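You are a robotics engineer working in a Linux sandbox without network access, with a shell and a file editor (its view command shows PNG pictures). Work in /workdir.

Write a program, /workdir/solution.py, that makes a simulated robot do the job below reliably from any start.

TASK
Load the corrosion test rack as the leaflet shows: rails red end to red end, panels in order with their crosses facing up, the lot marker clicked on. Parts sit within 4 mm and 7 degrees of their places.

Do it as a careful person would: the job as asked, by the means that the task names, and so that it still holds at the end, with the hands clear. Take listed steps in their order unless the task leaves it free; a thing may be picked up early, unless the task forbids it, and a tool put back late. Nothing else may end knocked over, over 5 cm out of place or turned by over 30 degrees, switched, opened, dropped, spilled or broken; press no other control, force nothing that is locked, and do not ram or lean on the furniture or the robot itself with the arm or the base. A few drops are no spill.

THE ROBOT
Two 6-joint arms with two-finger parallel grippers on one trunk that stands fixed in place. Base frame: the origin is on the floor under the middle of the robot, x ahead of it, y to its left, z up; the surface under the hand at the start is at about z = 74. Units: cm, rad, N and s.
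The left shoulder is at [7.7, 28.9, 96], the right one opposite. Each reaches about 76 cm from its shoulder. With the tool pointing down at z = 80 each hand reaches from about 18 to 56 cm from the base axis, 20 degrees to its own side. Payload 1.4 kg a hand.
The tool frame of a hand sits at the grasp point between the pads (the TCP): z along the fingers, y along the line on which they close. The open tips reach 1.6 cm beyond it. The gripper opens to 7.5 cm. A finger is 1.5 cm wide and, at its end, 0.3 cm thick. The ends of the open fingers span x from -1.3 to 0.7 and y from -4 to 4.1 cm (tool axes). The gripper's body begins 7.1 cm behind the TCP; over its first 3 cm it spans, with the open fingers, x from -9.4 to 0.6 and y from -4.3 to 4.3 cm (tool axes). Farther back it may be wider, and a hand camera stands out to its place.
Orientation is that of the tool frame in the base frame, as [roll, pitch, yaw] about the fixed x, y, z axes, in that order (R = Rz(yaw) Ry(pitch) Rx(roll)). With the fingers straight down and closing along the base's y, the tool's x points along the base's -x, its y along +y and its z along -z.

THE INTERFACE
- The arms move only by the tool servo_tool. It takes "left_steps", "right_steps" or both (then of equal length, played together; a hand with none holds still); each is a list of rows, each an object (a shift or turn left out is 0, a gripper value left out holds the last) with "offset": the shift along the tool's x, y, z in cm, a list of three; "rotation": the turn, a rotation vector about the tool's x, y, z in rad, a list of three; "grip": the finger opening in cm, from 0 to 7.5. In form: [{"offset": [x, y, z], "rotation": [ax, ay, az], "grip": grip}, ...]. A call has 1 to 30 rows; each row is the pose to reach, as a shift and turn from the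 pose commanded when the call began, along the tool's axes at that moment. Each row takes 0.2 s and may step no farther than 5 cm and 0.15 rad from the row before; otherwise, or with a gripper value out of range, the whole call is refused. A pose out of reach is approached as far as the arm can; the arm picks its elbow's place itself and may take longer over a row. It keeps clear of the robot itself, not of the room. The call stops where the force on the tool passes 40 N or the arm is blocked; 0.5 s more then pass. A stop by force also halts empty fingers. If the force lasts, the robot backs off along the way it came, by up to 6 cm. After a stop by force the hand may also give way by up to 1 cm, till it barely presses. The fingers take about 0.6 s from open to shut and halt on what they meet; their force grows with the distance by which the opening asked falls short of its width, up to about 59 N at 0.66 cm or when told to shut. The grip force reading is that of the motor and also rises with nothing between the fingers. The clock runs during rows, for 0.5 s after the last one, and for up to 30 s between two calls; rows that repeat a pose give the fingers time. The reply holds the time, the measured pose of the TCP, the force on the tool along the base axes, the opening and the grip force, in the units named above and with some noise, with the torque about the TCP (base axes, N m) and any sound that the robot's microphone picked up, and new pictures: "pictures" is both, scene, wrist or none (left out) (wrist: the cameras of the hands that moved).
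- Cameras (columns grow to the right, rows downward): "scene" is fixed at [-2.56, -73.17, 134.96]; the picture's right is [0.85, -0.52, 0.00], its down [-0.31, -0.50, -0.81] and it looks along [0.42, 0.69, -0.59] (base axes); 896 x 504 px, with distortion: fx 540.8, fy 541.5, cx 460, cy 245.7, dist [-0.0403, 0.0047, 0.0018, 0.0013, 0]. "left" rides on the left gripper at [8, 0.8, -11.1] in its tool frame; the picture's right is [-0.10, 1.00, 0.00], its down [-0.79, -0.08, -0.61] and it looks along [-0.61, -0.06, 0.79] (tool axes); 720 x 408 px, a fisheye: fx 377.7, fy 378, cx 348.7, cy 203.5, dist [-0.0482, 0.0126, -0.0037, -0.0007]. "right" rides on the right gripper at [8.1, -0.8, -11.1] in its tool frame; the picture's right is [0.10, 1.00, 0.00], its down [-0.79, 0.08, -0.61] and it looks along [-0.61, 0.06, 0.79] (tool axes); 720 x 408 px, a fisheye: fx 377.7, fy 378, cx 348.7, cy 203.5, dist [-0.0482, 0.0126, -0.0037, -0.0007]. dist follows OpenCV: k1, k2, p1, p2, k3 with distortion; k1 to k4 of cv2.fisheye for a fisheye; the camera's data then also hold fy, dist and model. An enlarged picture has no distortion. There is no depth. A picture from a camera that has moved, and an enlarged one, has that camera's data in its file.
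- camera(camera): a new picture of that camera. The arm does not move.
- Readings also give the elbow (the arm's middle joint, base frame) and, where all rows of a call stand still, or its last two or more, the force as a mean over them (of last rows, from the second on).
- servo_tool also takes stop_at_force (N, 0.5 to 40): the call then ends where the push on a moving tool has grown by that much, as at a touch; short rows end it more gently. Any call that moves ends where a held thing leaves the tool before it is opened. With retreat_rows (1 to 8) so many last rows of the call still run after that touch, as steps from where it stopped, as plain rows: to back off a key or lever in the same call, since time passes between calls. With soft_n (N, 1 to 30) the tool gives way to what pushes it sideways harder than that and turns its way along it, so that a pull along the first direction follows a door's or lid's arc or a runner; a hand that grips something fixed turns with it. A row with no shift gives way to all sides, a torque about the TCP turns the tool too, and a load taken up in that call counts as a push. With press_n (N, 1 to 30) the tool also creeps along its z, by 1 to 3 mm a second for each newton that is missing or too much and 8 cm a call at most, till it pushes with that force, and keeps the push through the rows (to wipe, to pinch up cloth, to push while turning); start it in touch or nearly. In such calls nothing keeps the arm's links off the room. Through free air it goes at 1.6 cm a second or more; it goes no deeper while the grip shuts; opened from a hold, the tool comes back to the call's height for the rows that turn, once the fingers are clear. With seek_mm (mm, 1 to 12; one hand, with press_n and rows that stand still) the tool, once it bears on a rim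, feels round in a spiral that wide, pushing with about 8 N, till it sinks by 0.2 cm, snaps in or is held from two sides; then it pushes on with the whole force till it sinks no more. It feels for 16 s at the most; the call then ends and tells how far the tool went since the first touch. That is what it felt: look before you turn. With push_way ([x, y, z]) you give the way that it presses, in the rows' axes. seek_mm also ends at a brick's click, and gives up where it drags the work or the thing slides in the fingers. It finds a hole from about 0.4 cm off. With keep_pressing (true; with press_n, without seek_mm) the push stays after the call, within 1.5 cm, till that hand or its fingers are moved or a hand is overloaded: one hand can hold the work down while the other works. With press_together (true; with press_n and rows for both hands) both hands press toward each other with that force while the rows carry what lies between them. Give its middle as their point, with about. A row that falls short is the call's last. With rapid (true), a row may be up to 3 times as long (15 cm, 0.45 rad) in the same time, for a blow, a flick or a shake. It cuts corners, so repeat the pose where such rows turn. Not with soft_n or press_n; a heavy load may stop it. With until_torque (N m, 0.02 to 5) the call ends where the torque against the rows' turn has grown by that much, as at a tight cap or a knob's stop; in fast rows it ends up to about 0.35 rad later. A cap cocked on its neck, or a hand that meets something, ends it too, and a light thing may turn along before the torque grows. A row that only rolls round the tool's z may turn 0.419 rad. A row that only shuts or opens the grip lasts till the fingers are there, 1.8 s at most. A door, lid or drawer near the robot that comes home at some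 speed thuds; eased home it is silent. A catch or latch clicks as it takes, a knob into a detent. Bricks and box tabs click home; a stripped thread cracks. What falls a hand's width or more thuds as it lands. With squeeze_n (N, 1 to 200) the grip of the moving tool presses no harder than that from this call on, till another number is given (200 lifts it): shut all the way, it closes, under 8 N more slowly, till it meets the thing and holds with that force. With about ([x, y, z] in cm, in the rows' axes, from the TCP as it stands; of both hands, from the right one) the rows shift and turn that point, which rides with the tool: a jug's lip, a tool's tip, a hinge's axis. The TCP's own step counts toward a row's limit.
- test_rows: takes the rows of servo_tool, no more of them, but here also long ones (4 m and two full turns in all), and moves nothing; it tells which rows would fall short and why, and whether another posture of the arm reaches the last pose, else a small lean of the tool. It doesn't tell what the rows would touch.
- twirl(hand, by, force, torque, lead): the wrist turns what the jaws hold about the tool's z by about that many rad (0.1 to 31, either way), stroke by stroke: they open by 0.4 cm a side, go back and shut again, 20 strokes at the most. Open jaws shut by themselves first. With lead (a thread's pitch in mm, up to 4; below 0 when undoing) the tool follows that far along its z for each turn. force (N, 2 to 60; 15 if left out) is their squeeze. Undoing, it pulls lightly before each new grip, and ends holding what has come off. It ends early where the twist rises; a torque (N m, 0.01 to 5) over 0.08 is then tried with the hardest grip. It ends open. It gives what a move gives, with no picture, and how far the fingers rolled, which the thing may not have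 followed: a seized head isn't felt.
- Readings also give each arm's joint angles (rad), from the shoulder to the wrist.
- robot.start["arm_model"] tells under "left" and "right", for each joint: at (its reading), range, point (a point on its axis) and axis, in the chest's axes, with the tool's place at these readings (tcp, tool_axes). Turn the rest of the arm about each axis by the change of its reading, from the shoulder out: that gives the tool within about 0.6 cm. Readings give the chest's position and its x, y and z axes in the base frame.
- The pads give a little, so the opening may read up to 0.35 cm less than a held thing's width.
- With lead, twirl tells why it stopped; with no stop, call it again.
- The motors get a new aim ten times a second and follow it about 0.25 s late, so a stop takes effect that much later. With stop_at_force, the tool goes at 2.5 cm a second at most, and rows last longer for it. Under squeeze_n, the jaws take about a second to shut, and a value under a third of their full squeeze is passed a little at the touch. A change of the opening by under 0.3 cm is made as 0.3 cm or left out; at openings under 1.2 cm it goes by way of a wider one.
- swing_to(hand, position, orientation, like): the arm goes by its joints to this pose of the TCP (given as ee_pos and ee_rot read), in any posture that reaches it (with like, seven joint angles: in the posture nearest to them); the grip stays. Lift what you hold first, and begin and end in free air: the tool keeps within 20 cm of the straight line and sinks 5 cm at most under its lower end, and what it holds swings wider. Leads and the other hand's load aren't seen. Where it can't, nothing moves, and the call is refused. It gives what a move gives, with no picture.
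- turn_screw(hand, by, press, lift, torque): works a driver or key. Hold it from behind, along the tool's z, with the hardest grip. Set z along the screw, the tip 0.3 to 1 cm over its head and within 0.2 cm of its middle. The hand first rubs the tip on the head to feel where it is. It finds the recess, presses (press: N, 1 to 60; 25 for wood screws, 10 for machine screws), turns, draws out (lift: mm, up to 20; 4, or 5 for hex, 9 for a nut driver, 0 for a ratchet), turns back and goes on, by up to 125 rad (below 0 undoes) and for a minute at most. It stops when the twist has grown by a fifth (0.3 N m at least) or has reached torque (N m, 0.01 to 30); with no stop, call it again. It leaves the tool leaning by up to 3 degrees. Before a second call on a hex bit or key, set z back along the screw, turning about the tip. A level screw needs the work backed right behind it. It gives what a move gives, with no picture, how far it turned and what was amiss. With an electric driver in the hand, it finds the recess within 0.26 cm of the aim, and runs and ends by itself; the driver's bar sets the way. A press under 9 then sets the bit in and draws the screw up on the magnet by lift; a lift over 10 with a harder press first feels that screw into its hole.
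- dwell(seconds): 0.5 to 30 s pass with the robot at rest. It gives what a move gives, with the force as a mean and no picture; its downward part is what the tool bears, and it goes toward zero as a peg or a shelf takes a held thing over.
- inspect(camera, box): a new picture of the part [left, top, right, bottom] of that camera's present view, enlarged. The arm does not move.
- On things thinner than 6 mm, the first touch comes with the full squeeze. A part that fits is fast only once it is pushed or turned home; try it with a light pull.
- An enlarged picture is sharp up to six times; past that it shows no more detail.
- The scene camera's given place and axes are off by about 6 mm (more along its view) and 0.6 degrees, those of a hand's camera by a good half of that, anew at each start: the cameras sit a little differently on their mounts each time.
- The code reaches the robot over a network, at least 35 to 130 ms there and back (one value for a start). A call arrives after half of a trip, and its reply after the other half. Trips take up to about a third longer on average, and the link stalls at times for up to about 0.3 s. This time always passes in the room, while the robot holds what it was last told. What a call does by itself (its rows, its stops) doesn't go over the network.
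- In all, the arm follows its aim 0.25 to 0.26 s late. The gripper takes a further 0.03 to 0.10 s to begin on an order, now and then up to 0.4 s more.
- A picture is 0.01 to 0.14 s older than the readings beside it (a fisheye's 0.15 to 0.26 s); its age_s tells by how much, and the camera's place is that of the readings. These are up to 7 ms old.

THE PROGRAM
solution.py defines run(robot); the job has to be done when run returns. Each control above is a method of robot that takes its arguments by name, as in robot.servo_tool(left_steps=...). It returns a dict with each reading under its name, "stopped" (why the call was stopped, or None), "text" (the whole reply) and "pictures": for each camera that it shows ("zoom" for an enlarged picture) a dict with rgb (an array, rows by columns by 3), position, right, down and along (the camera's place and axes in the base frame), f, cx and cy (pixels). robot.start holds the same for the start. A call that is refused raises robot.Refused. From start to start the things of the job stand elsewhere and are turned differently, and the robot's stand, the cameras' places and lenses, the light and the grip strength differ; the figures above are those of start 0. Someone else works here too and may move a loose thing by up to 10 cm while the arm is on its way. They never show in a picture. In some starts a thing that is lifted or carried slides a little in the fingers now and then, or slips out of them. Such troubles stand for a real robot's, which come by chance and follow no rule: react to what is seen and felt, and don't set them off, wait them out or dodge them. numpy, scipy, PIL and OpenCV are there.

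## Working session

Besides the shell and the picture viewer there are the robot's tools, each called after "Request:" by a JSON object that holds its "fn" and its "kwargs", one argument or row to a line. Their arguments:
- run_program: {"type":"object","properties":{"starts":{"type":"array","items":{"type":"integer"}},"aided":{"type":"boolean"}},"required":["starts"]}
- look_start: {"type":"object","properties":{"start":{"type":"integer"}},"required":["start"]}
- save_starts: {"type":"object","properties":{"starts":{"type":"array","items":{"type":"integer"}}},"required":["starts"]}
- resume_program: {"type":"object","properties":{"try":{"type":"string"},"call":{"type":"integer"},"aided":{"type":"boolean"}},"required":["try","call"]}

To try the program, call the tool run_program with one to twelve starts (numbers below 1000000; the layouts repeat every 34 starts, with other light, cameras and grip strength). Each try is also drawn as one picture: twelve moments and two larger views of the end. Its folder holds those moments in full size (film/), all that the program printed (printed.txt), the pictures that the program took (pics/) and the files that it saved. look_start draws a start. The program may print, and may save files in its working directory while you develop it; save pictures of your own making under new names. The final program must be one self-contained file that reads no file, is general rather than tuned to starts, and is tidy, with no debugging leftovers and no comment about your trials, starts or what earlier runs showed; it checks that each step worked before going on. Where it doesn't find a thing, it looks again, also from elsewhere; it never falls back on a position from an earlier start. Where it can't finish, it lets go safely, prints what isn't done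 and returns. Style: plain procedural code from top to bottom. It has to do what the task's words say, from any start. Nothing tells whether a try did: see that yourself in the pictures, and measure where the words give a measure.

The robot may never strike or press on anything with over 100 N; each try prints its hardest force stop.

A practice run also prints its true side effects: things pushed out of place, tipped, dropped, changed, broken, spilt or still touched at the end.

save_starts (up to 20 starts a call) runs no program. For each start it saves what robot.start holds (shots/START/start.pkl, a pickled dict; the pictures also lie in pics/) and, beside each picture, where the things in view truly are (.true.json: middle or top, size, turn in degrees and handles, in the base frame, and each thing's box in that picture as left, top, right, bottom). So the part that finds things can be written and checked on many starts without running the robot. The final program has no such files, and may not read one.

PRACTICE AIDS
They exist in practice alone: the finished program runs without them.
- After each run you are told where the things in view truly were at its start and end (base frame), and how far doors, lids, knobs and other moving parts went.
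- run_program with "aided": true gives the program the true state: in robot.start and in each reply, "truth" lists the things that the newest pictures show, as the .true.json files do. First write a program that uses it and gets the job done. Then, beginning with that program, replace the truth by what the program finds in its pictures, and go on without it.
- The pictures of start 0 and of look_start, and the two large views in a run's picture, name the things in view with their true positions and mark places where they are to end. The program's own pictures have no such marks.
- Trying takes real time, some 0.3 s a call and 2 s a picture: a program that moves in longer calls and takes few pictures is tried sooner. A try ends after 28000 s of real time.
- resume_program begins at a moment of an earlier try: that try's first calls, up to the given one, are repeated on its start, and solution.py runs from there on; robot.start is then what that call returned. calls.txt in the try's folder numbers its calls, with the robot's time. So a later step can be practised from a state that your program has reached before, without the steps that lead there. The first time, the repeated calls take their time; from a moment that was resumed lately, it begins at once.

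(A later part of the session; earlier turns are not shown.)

```bash
cd /workdir && ls && wc -l src/*.py solution.py && cat build.py && cat lg
```

```text
build.py
dev
lay.py
layouts.txt
lg
my
pics
runs
shots
sm
sn
solution.py
src
start0
    83 src/10_head.py
   119 src/20_shapes.py
   147 src/30_arm.py
   217 src/40_motion.py
   222 src/50_vision.py
   312 src/60_find.py
   278 src/70_plan.py
   225 src/75_look.py
   324 src/80_job.py
  1951 solution.py
  3878 total
import glob,sys,re
mode=sys.argv[1] if len(sys.argv)>1 else 'dbg'
src=''.join(open(f).read() for f in sorted(glob.glob('/workdir/src/*.py')))
if mode=='final': src=''.join(l for l in src.splitlines(True) if '#DBG' not in l)
else: src+='\n'+open('/workdir/dev/dbg.py').read()+''.join('\n'+open(f).read() for f in sys.argv[2:])
compile(src,'solution.py','exec')
open('/workdir/solution.py','w').write(src);print(len(src.splitlines()),'lines')
#!/bin/bash
# lg run pattern
grep -h "${2:-STEP\|SET\|inserted\|seat check\|TEXT\|closing}" /workdir/runs/$1*/log.txt | cut -c1-${3:-150}
```

```bash
cd /workdir && cat src/10_head.py src/20_shapes.py src/80_job.py
```

```text
"""Loads the corrosion test rack: two rails, six panels and the lot marker.

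The program keeps a 3-D model of the kit and fits its edges to the pictures. That tells where
the things lie, where a hand truly is and how a part sits in the fingers. Grasps and paths are
chosen against the same model. Lengths are in cm; a pose is a 4 x 4 matrix.
"""
import cv2
import numpy as np
from numpy.linalg import inv, norm
from scipy.optimize import linear_sum_assignment
from scipy.spatial import ConvexHull
from scipy.spatial.transform import Rotation

HANDS = ('left', 'right')
OTHER = {'left': 'right', 'right': 'left'}
PANELS = ('zinc', 'copper', 'black', 'blue', 'yellow', 'green')  # from the red end, as in the leaflet
RAILS = ('first rail', 'second rail')
ORDER = RAILS + PANELS + ('marker',)
TABLE_Z, BOARD_Z = 74.0, 75.2
X, Y, Z = np.eye(3)

STATE = {}   # the robot, the scene camera and other things that are learned as the job goes on
ARMS = {}    # for each hand: its readings, what it holds and how far the readings are off
THINGS = {}  # for each thing that has been found: its kind, its pose and the hand that holds it
CACHE = {}
RANDOM = np.random.default_rng(0)


# ---------------------------------------------------------------- poses

def frame(shift=(0, 0, 0), turn=(0, 0, 0)):
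    """A pose from a shift and a rotation vector; either may be a stack."""
    shift, turn = np.broadcast_arrays(np.asarray(shift, float), np.asarray(turn, float))
    pose = np.zeros(shift.shape[:-1] + (4, 4))
    pose[..., :3, :3] = Rotation.from_rotvec(turn.reshape(-1, 3).copy()).as_matrix().reshape(shift.shape + (3,))
    pose[..., :3, 3] = shift
    pose[..., 3, 3] = 1
    return pose


def from_axes(y, z, origin):
    pose = np.eye(4)
    pose[:3] = np.column_stack([np.cross(y, z), y, z, origin])
    return pose


def turn_of(pose):
    return Rotation.from_matrix(pose[..., :3, :3].reshape(-1, 3, 3)).as_rotvec().reshape(pose.shape[:-2] + (3,))


def apply(pose, points):
    return np.asarray(points, float) @ np.swapaxes(pose[..., :3, :3], -1, -2) + pose[..., None, :3, 3]


def shifted(pose, shift):
    return frame(shift) @ pose


def moved(pose, change):
    """The pose after a shift and a turn about its own origin, both in base axes."""
    new = frame(turn=change[..., 3:]) @ pose
    new[..., :3, 3] = pose[..., :3, 3] + change[..., :3]
    return new


def change_of(old, new):
    return np.concatenate([new[..., :3, 3] - old[..., :3, 3], turn_of(new @ inv(old))], -1)


def apart(one, other):
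    """The distance and the angle between two poses."""
    change = change_of(one, other)
    return norm(change[..., :3], axis=-1), norm(change[..., 3:], axis=-1)


def unit(vectors):
    return vectors / np.maximum(norm(vectors, axis=-1, keepdims=True), 1e-9)


def cached(key, make):
    if key not in CACHE:
        CACHE[key] = make()
    return CACHE[key]


# ---------------------------------------------------------------- shapes
# A shape is a list of convex solids, each with its paint. Base and rail have their red end at -x,
# a panel has its cross at +x, and the marker has its hole at -z.

LEAN = np.radians(20)
SLOTS = -7.381 + 2.897 * np.arange(6)  # along a rail, at its top
SLOT_FLOOR, RACK_FLOOR, RACK_TOP, PEG_X = 1.34, 1.55, 3.4, 11.4
PANEL_HOLDERS = ((3, -27), (10, 19), (10, -19), (3, 27), (-4, -19), (-4, 19))  # on the board
RAIL_HOLDERS = (-7.5, 11.5)
FINGER = ((1.46, -0.67, 0.54, 0.0, 0.29), (-1.24, -2.93, 0.65, 0.06, 0.74), (-5.5, -7.24, 0.6, 0.45, 2.5))


def block(x0, x1, y0, y1, z0, z1):
    return [(x, y, z) for x in (x0, x1) for y in (y0, y1) for z in (z0, z1)]


def lathe(x, y, rings, sides=16):
    return [(x + r * np.cos(a), y + r * np.sin(a), z) for r, z in rings for a in np.arange(sides) * 2 * np.pi / sides]


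def holder_solids(x, y, outer, inner, height):
    walls = [block(x + s * inner[0], x + s * outer[0], y - outer[1], y + outer[1], 0, height) for s in (-1, 1)]
    walls += [block(x - inner[0], x + inner[0], y + s * inner[1], y + s * outer[1], 0, height) for s in (-1, 1)]
    return [(wall, 'white') for wall in walls]


def board_solids():
    solids = [(block(-16, 16, -35, 35, TABLE_Z - BOARD_Z, 0), 'wood')]
    for x, y in PANEL_HOLDERS:
        solids += holder_solids(x, y, (0.703, 3.103), (0.178, 2.56), 1.42)
    for x in RAIL_HOLDERS:
        solids += holder_solids(x, 0, (0.882, 10.48), (0.469, 10.07), 0.72)
    return solids


def base_solids():
    low, top, edge = RACK_FLOOR, RACK_TOP, RACK_TOP - 0.15
    teeth = [[(t * y, z) for t in (-1, 1) for y, z in ((1.063, low), (1.063, edge), (0.92, top))]]
    teeth += [[(t * y, z) for y, z in ((3.275, low), (3.275, top), (2.08, top), (1.937, edge), (1.937, low))]
              for t in (-1, 1)]
    solids = [(block(-12.467, 12.467, -3.275, 3.275, 0.95, low), 'grey'),
              (lathe(PEG_X, 0, ((0.4, top), (0.4, 4.3), (0.3, 4.4))), 'grey')]
    for s, paint in ((-1, 'red'), (1, 'grey')):
        solids.append((block(s * 10.067, s * 12.467, -3.275, 3.275, low, top), paint))
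        solids += [([(s * x, y, z) for x in (9.186, 10.067) for y, z in tooth], paint) for tooth in teeth]
        solids.append((block(-9.186, 9.186, s * 2.778, s * 3.275, low, top), 'grey'))
        solids += [(lathe(s * 11.43, y, ((0.77, 0), (0.77, 0.95)), 12), 'grey') for y in (-2.42, 2.42)]
    return solids


def rail_solids():
    def wall(slot, side):
        return [(slot + (3 - z) * np.tan(LEAN) + side * half, z) for half, z in ((0.2, SLOT_FLOOR), (0.2, 2.84), (0.33, 3))]

    starts = [[(-10, SLOT_FLOOR), (-10, 3)]] + [wall(slot, 1) for slot in SLOTS]
    ends = [wall(slot, -1) for slot in SLOTS] + [[(10, SLOT_FLOOR), (10, 3)]]
    teeth = [[(x, y, z) for x, z in start + end for y in (-0.4, 0.4)] for start, end in zip(starts, ends)]
    return [(teeth[0], 'red')] + [(solid, 'white') for solid in teeth[1:] + [block(-10, 10, -0.4, 0.4, 0, SLOT_FLOOR)]]


def finger_solids(opening):
    solids = []
    for s in (-1, 1):
        cuts = [block(x0, x1, s * (opening / 2 + y0), s * (opening / 2 + y1), z, z)[::2] for z, x0, x1, y0, y1 in FINGER]
        solids += [(cuts[0] + cuts[1], 'dark'), (cuts[1] + cuts[2], 'dark')]
    return solids


def palm_solids(opening):
    roots = [block(-9.4, 0.9, s * (opening / 2 - 0.1), s * (opening / 2 + 2.7), -7.2, -5.4) for s in (-1, 1)]
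    return [(solid, 'dark') for solid in roots + [block(-9.4, 0.6, -5, 5, -10, -6.7)]]


SOLIDS = {
    'board': board_solids,
    'base': base_solids,
    'rail': rail_solids,
    'fingers': finger_solids,
    'palm': palm_solids,
    'panel': lambda: [(block(-0.15, 0.15, -2.5, 2.5, 0, 7.5), 'coat')],
    'marker': lambda: [(lathe(0, 0, ((0.84, -1.3), (0.9, -1.24), (0.9, 1.24), (0.84, 1.3)), 24), 'orange')],
    'leaflet': lambda: [([(x + d, y, z) for x, z in ((0, 0), (14.6, 26.5)) for d in (0, 0.2) for y in (-21, 21)], 'paper')],
    'chest': lambda: [(block(-7.7, 17, -43.5, 43.5, 80, 86), 'dark'), (lathe(-5, 0, ((3, 86), (3, 170)), 8), 'dark')],
    'link': lambda length, radius: [(lathe(0, 0, ((radius, -radius), (radius, length + radius)), 8), 'dark')],
}


def shape(kind, *sizes):
    """The solids of a kind of thing as sets of planes, and points along their edges."""
    def make():
        solids, points, ways = [], [], []
        for corners, paint in SOLIDS[kind](*sizes):
            corners = np.array(corners, float)
            hull = ConvexHull(corners)
            same = np.abs(hull.equations[:, None] - hull.equations).max(-1) < 1e-3
            planes = hull.equations[~np.tril(same, -1).any(1)]
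            middle = corners.mean(0)
            solids.append(dict(planes=planes, paint=paint, middle=middle, radius=norm(corners - middle, axis=1).max()))
            corners = corners[hull.vertices]
            on = (np.abs(corners @ planes[:, :3].T + planes[:, 3]) < 2e-3).astype(int)
            for a, b in corners[np.argwhere(np.triu(on @ on.T >= 2, 1))]:
                length = norm(b - a)
                count = max(1, int(length / (0.22 * max(1, np.sqrt(length / 5)))))
                points += [a + (b - a) * (k + 0.5) / count for k in range(count)]
                ways += [(b - a) / length] * count
        return dict(solids=solids, points=np.array(points), ways=np.array(ways))
    return cached(('shape', kind) + sizes, make)


def seat_pose(name, side=1):
    """Where a part belongs, in the frame of the base."""
    if name in RAILS:
        return frame((0, 1.5 * side, RACK_FLOOR))
    if name in PANELS:
        foot = SLOT_FLOOR + 0.05
        return frame((SLOTS[PANELS.index(name)] + (3 - foot) * np.tan(LEAN), 0, RACK_FLOOR + foot), -LEAN * Y)
    return frame((PEG_X, 0, RACK_TOP + 1.3))


# ---------------------------------------------------------------- handling the parts

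ENTRY = {'rail': RACK_TOP - RACK_FLOOR, 'panel': 1.72, 'marker': 1.0}  # how deep a part goes in
MAX_SETBACKS = 7  # for each part


def raised(pose, height):
    return shifted(pose, height * way_out(pose))


def carry_to(name, pose, step=1.5, **options):
    return move_line(THINGS[name]['hand'], pose @ inv(THINGS[name]['hold']), step, **options)


def close_on(hand, name, grasp, width):
    """Shuts the fingers on a thing, which lines up with their pads."""
    thing = THINGS[name]
    hold = between_pads(inv(tool_pose(hand)) @ thing['pose'], grasp)
    log('closing', name, change_of(np.eye(4), inv(tool_pose(hand)) @ thing['pose'] @ grasp) * [1, 1, 1, 57, 57, 57])  #DBG
    set_grip(hand, 0, 6)
    if is_empty(hand, width) or ARMS[hand]['opening'] > width + 0.25:
        set_grip(hand, wide_opening(width), 4)
        raise Stuck('the fingers missed the ' + name)
    thing.update(hand=hand, width=width, seated=False, grasp=grasp, hold=hold)
    carry_along()


def let_go(hand, way):
    name = load_of(hand)
    set_grip(hand, release_opening(THINGS[name]['width']), 4)
    THINGS[name]['hand'] = None
    for height in (2.5, HOVER - 2.5):
        move_line(hand, shifted(tool_pose(hand), height * way), 0.8)


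def pick(name, hand, grasp, lean, width):
    thing = THINGS[name]
    planned = thing['pose']
    lowest = -0.12 if thing['kind'] == 'panel' and abs(planned[2, 0]) > 0.9 else 0

    def tool_at(height):
        return shifted(thing['pose'] @ lean @ grasp, height * way_out(planned))

    set_grip(hand, wide_opening(width))
    travel(hand, tool_at(HOVER))
    for stage in range(3):
        view = look(hand)
        there = examine(name, [view])
        if stage < 2 and there is False:
            lose(name)
        if stage == 0:
            notice_changes(view)
            read_marks([view], thing)
        distance, angle = apart(planned, thing['pose'])
        if distance > 1 or angle > 0.25:
            raise Stuck('the %s lies otherwise than thought' % name)
        if stage == 0:
            move_line(hand, tool_at(2.5), 0.7, share=0.4)
        elif stage == 1 and not feel_along(hand, [tool_at(0)]):
            raise Stuck('the hand met something above the ' + name)
    if apart(tool_pose(hand), tool_at(lowest))[0] > 0.11:
        move_line(hand, tool_at(lowest))
    close_on(hand, name, lean @ grasp if thing['kind'] == 'marker' else grasp, width)
    move_line(hand, shifted(tool_pose(hand), (2 if name == 'base' else HOVER) * way_out(planned)), 0.6)
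    check_hold(name, [look(hand)])


def rail_way(seat, hold, hand):
    """A rail has little play along its length: one end goes in first and slides up to the wall, then the other follows."""
    ways = []
    for end in (1, -1):
        corner = frame((10 * end, 0, 0.6))
        tilted = [frame((x * end, 0, z)) @ corner @ frame(turn=tilt * end * Y) @ inv(corner) for x, z, tilt in
                  ((-0.3, 2.25, 0.06), (-0.3, 1.25, 0.06), (0.27, 1.25, 0.06), (0.25, 1.25, 0), (0.2, 1.0, 0), (0.03, 0.7, 0), (0, -0.05, 0))]
        ways.append(np.array(tilted))
    return max(ways, key=lambda way: solve(hand, seat @ way @ inv(hold))[1].min())


def insert(name, hand, goal, final):
    """Lines a held part up over a place on the base, by eye, and lowers it in by feel."""
    thing = THINGS[name]
    kind, seat, planned = thing['kind'], inv(THINGS['base']['pose']) @ goal, goal @ inv(thing['hold'])
    way = rail_way(goal, thing['hold'], hand) if kind == 'rail' else frame(np.outer([ENTRY[kind] + 0.4, -0.05], Z))
    edge = thing['shape']['points'][thing['shape']['points'][:, 2] < thing['shape']['points'][:, 2].min() + 0.01]

    def target(offset=np.eye(4)):
        return THINGS['base']['pose'] @ seat @ offset

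    travel(hand, raised(goal, HOVER) @ inv(thing['hold']))
    for stage in range(6):
        views = [look(hand)] + (close_up(STATE['scene'], middle_of(thing) - 2 * Z, 11) if stage == 1 else [])
        check_hold(name, views)
        if examine('base', views) is False:
            lose('base')
        if stage == 0:
            notice_changes(views[0])
        distance, angle = apart(planned, target() @ inv(thing['hold']))
        if distance > 0.8 or angle > 0.1:
            raise Stuck('the %s or the base has shifted' % name)
        miss = inv(target(way[0])) @ thing['pose']
        error = norm((apply(miss, edge) - edge)[:, :2], axis=1).max()
        log('stage', stage, miss[:3, 3], turn_of(miss) * 57, 'error', error)  #DBG
        if stage >= 2 and error < 0.07 + 0.02 * (stage - 2):
            break
        for height in (1.2,) if stage == 0 else (0.7, 0.35, 0):
            carry_to(name, raised(target(way[0]), height), 0.7, share=0.4)
    STATE['clicked'] = False
    feel_along(hand, [target(offset) @ inv(thing['hold']) for offset in way[1:]])
    views = [look(hand)]
    check_hold(name, views)
    examine('base', views)
    miss = inv(target()) @ thing['pose']
    log('inserted', miss[:3, 3], turn_of(miss) * 57)  #DBG
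    if miss[2, 3] > 0.35:
        carry_to(name, raised(thing['pose'], 3), 0.5)
        raise Stuck('the %s did not go in' % name)
    thing.update(seated=final, seat=seat, pose=target())
    let_go(hand, way_out(goal))
    if final:
        check_seat(name, [look(hand)])


def check_seat(name, views):
    """Checks that a part sits in its place; if not, it counts as loose again. Tells whether the views showed it."""
    thing, fits = THINGS[name], []
    examine('base', views)
    for shift, turn in ((0.12, 0.01 if name in RAILS else 0.03), (0.5, 0.04 if name in RAILS else 0.12)):
        motion, found, counts, _ = fit(views, [thing], middle_of(thing), doubt_of(shift, turn))
        fits.append((found[0] * min(1, counts[0] / 15), counts[0], motion @ thing['pose']))
    seen = dict(thing)
    there = believe(views, seen, *fits)
    lean = norm(np.cross(seen['pose'][:3, 2], thing['pose'][:3, 2]))
    log('seat check', name, there, middle_of(seen) - middle_of(thing), lean * 57)  #DBG
    if there is False:
        lose(name)
    if norm(middle_of(seen) - middle_of(thing)) > 0.45 or lean > 0.12:
        thing.update(seated=False, pose=seen['pose'])
        raise Stuck('the %s does not sit right' % name)
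    return there


def click_marker():
    """Pushes the marker home with shut fingertips, a little harder each time, until it is heard to click."""
    marker = THINGS['marker']
    pushes = np.array([from_axes(Y, np.sin(t) * X - np.cos(t) * Z, (1.3 + 0.3 * np.abs(np.sin(t))) * Z) @ frame(-TIP * Z)
                       for t in np.radians(np.arange(-45, 46, 15))])
    poses = THINGS['base']['pose'] @ seats_of('marker')
    costs = np.array([reach_costs(hand, 'marker', poses, pushes, np.zeros(len(pushes)), float) for hand in HANDS])
    costs += 4 * pushes[:, 0, 2] ** 2 + RANDOM.uniform(0, 0.02 + 0.2 * STATE['setbacks'], costs.shape)
    if not np.isfinite(costs.min()):
        raise Stuck('no hand can press on the marker')
    side, turn, tilt = np.unravel_index(costs.argmin(), costs.shape)
    hand, push = HANDS[side], inv(marker['pose']) @ poses[turn] @ pushes[tilt]
    log('STEP press', hand, tilt, costs.min())  #DBG
    park(OTHER[hand])
    set_grip(hand, 0, 4)
    travel(hand, shifted(marker['pose'] @ push, 4 * Z))
    for height in (1.0, 0.3):
        check_seat('marker', [look(hand)])
        move_line(hand, shifted(marker['pose'] @ push, height * Z), 0.5, share=0.4)
    resting = ARMS[hand]['force'][2]
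    for step in [0.6] + [0.3] * 15:
        drift = (tool_pose(hand) - marker['pose'] @ push)[:3, 3] * (1, 1, 0)
        stopped = follow(hand, line(ARMS[hand]['order'], shifted(ARMS[hand]['order'], -0.5 * drift - step * Z), 0.15), 0)['stopped']
        if STATE['clicked'] or stopped or ARMS[hand]['force'][2] - resting > 35:
            break
    move_line(hand, shifted(marker['pose'] @ push, 0.5 * Z), 0.3, share=0)
    move_line(hand, shifted(marker['pose'] @ push, HOVER * Z), 0.8)
    check_seat('marker', [look(hand)])
    if not STATE['clicked']:
        raise Stuck('the marker did not click')


def set_down(name, hand, goal):
    thing = THINGS[name]
    travel(hand, raised(goal, HOVER if name != 'base' else 2) @ inv(thing['hold']))
    for height in (1.0, -0.05):
        view = look(hand)
        check_hold(name, [view])
        notice_changes(view)
        carry_to(name, raised(goal, height), 0.4, share=0.3 * (height > 0))
    let_go(hand, Z)
    thing['pose'] = goal
    if examine(name, [look(hand)]) is False:
        lose(name)


def put_down(hand):
    """Lowers a part, as it is held, on to a free spot of the board and lets it go."""
    name = load_of(hand)
    thing, spots = THINGS[name], apply(THINGS['board']['pose'], RANDOM.uniform((-13, -32, 0), (13, 32, 0), (600, 3)))
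    poses = frame(turn=RANDOM.uniform(-np.pi, np.pi, (600, 1)) * Z) @ thing['pose']
    corners = apply(poses, thing['shape']['points'])
    poses = shifted(poses, spots + (0.1 - corners[..., 2].min(1, keepdims=True)) * Z - corners.mean(1) * (1, 1, 0))
    poses = poses[clear_on_board(name, poses, 1.5)]
    if len(poses):
        costs = reach_costs(hand, name, poses, inv(thing['hold'])[None], np.array([thing['width']]), release_opening)[:, 0]
        if np.isfinite(costs.min()):
            goal = poses[(costs + 0.02 * apart(poses, thing['pose'])[0]).argmin()]
            travel(hand, raised(goal, HOVER) @ inv(thing['hold']))
            look(hand)
    feel_along(hand, [shifted(tool_pose(hand), (BOARD_Z - apply(thing['pose'], thing['shape']['points'])[:, 2].min()) * Z)])
    let_go(hand, Z)


def hand_over(name, giver, meeting, grasp, width):
    thing, taker = THINGS[name], OTHER[giver]
    travel(giver, meeting @ inv(thing['hold']))
    check_hold(name, [look(giver)])
    set_grip(taker, wide_opening(width))
    travel(taker, thing['pose'] @ grasp @ frame(-HOVER * Z))
    for back in (2.5, 0, 0):
        view = new_view(taker)
        held = [thing] + [body for body in view['robot'] if body['name'] == giver + ' fingers']
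        match = align_camera(view, 2 * reading_doubt(taker), tool_pose(taker)[:3, 3], held)
        log(' meet', match, change_of(tool_pose(taker), view['pose'] @ inv(ARMS[taker]['mount'])) * [1, 1, 1, 57, 57, 57])  #DBG
        snap('meet', view)  #DBG
        if match > 0.3:
            learn_error(taker, view['pose'] @ inv(ARMS[taker]['mount']), 0)
        if not feel_along(taker, [thing['pose'] @ grasp @ frame(-back * Z)]):
            raise Stuck('the hands met too early')
    old_width = thing['width']
    close_on(taker, name, grasp, width)
    set_grip(giver, wide_opening(old_width), 4)
    move_line(giver, tool_pose(giver) @ frame(-HOVER * Z), 0.8)
    park(giver)
    check_hold(name, [look(taker)])


# ---------------------------------------------------------------- the job

def is_done(name):
    return is_seated(name) and (name != 'marker' or STATE['clicked'])


def take_step(name):
    """Does the next step towards having a part in its seat, or the base steady."""
    if missing():
        search()
    if THINGS[name]['seated']:
        return click_marker()
    unsteady = not base_is_steady() and not is_seated(RAILS[0]) and len(steady_poses()) > 0 and STATE['setbacks'] < 3
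    name = load_of('left') or load_of('right') or ('base' if unsteady else name)
    make_sure_of(name)
    step = plan(name, steady_poses() if name == 'base' else THINGS['base']['pose'] @ seats_of(name))
    if step is None:
        if THINGS[name]['hand']:
            put_down(THINGS[name]['hand'])
        lose(name, 'there is no way to bring the %s to its place')
    log('STEP', name, step['do'], step['hand'], step['cost'], step.get('width'), step['grasp'][:3, 2:].T.ravel() if 'grasp' in step else '')  #DBG
    park(OTHER[step['hand']])
    if step['do'] == 'pick':
        pick(name, step['hand'], step['grasp'], step['lean'], step['width'])
    elif step['do'] == 'hand over':
        hand_over(name, step['hand'], step['goal'], step['grasp'], step['width'])
    elif name == 'base' or (step['do'] == 'rest' and name not in PANELS):
        set_down(name, step['hand'], step['goal'])
    else:
        insert(name, step['hand'], step['goal'], step['do'] == 'place')


def back_off():
    """After a setback: hands that are close to something rise clear."""
    for hand in HANDS:
        if free_space(hand, solve(hand, tool_pose(hand))[0][None])[0] < 1.5:
            move_line(hand, shifted(tool_pose(hand), 4 * Z), 0.7, stop_at_force=25)


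def check_rack():
    """With the hands clear, looks whether every part is still in its place."""
    for hand in HANDS:
        park(hand)
    views = close_up(look('scene'), middle_of(THINGS['base']) + 3 * Z, 15)
    for name in ORDER:
        if views:
            check_seat(name, views)


def load_rack():
    """Works through the parts in their order; after a setback it backs off, looks and plans anew."""
    setbacks, setback = dict.fromkeys(ORDER + (None,), 0), None
    while True:
        name = next((name for name in ORDER if not is_done(name)), None)
        STATE['setbacks'] = setbacks[name]
        try:
            if setback:
                back_off()
            setback = None
            if name is None:
                return check_rack()
            take_step(name)
        except Stuck as reason:
            log('SETBACK', reason)  #DBG
            print('setback', name, reason)  #DBG
            setback = reason
            setbacks[name] += 1
            if setbacks[name] > MAX_SETBACKS:
                raise


def withdraw():
    """Puts down what is held and takes the hands clear."""
    for hand in HANDS:
        try:
            if load_of(hand):
                put_down(hand)
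            back_off()
            park(hand)
        except Stuck as reason:
            print('The %s hand is not back at its side: %s.' % (hand, reason))


def run(robot):
    try:
        survey(robot)
        report()  #DBG
        load_rack()
    except Stuck as reason:
        print('Stopped: %s. Not done: %s.' % (reason, ', '.join(name for name in ORDER if not is_done(name)) or 'the last check'))
        if 'scene' in STATE:
            withdraw()
    report()  #DBG
```

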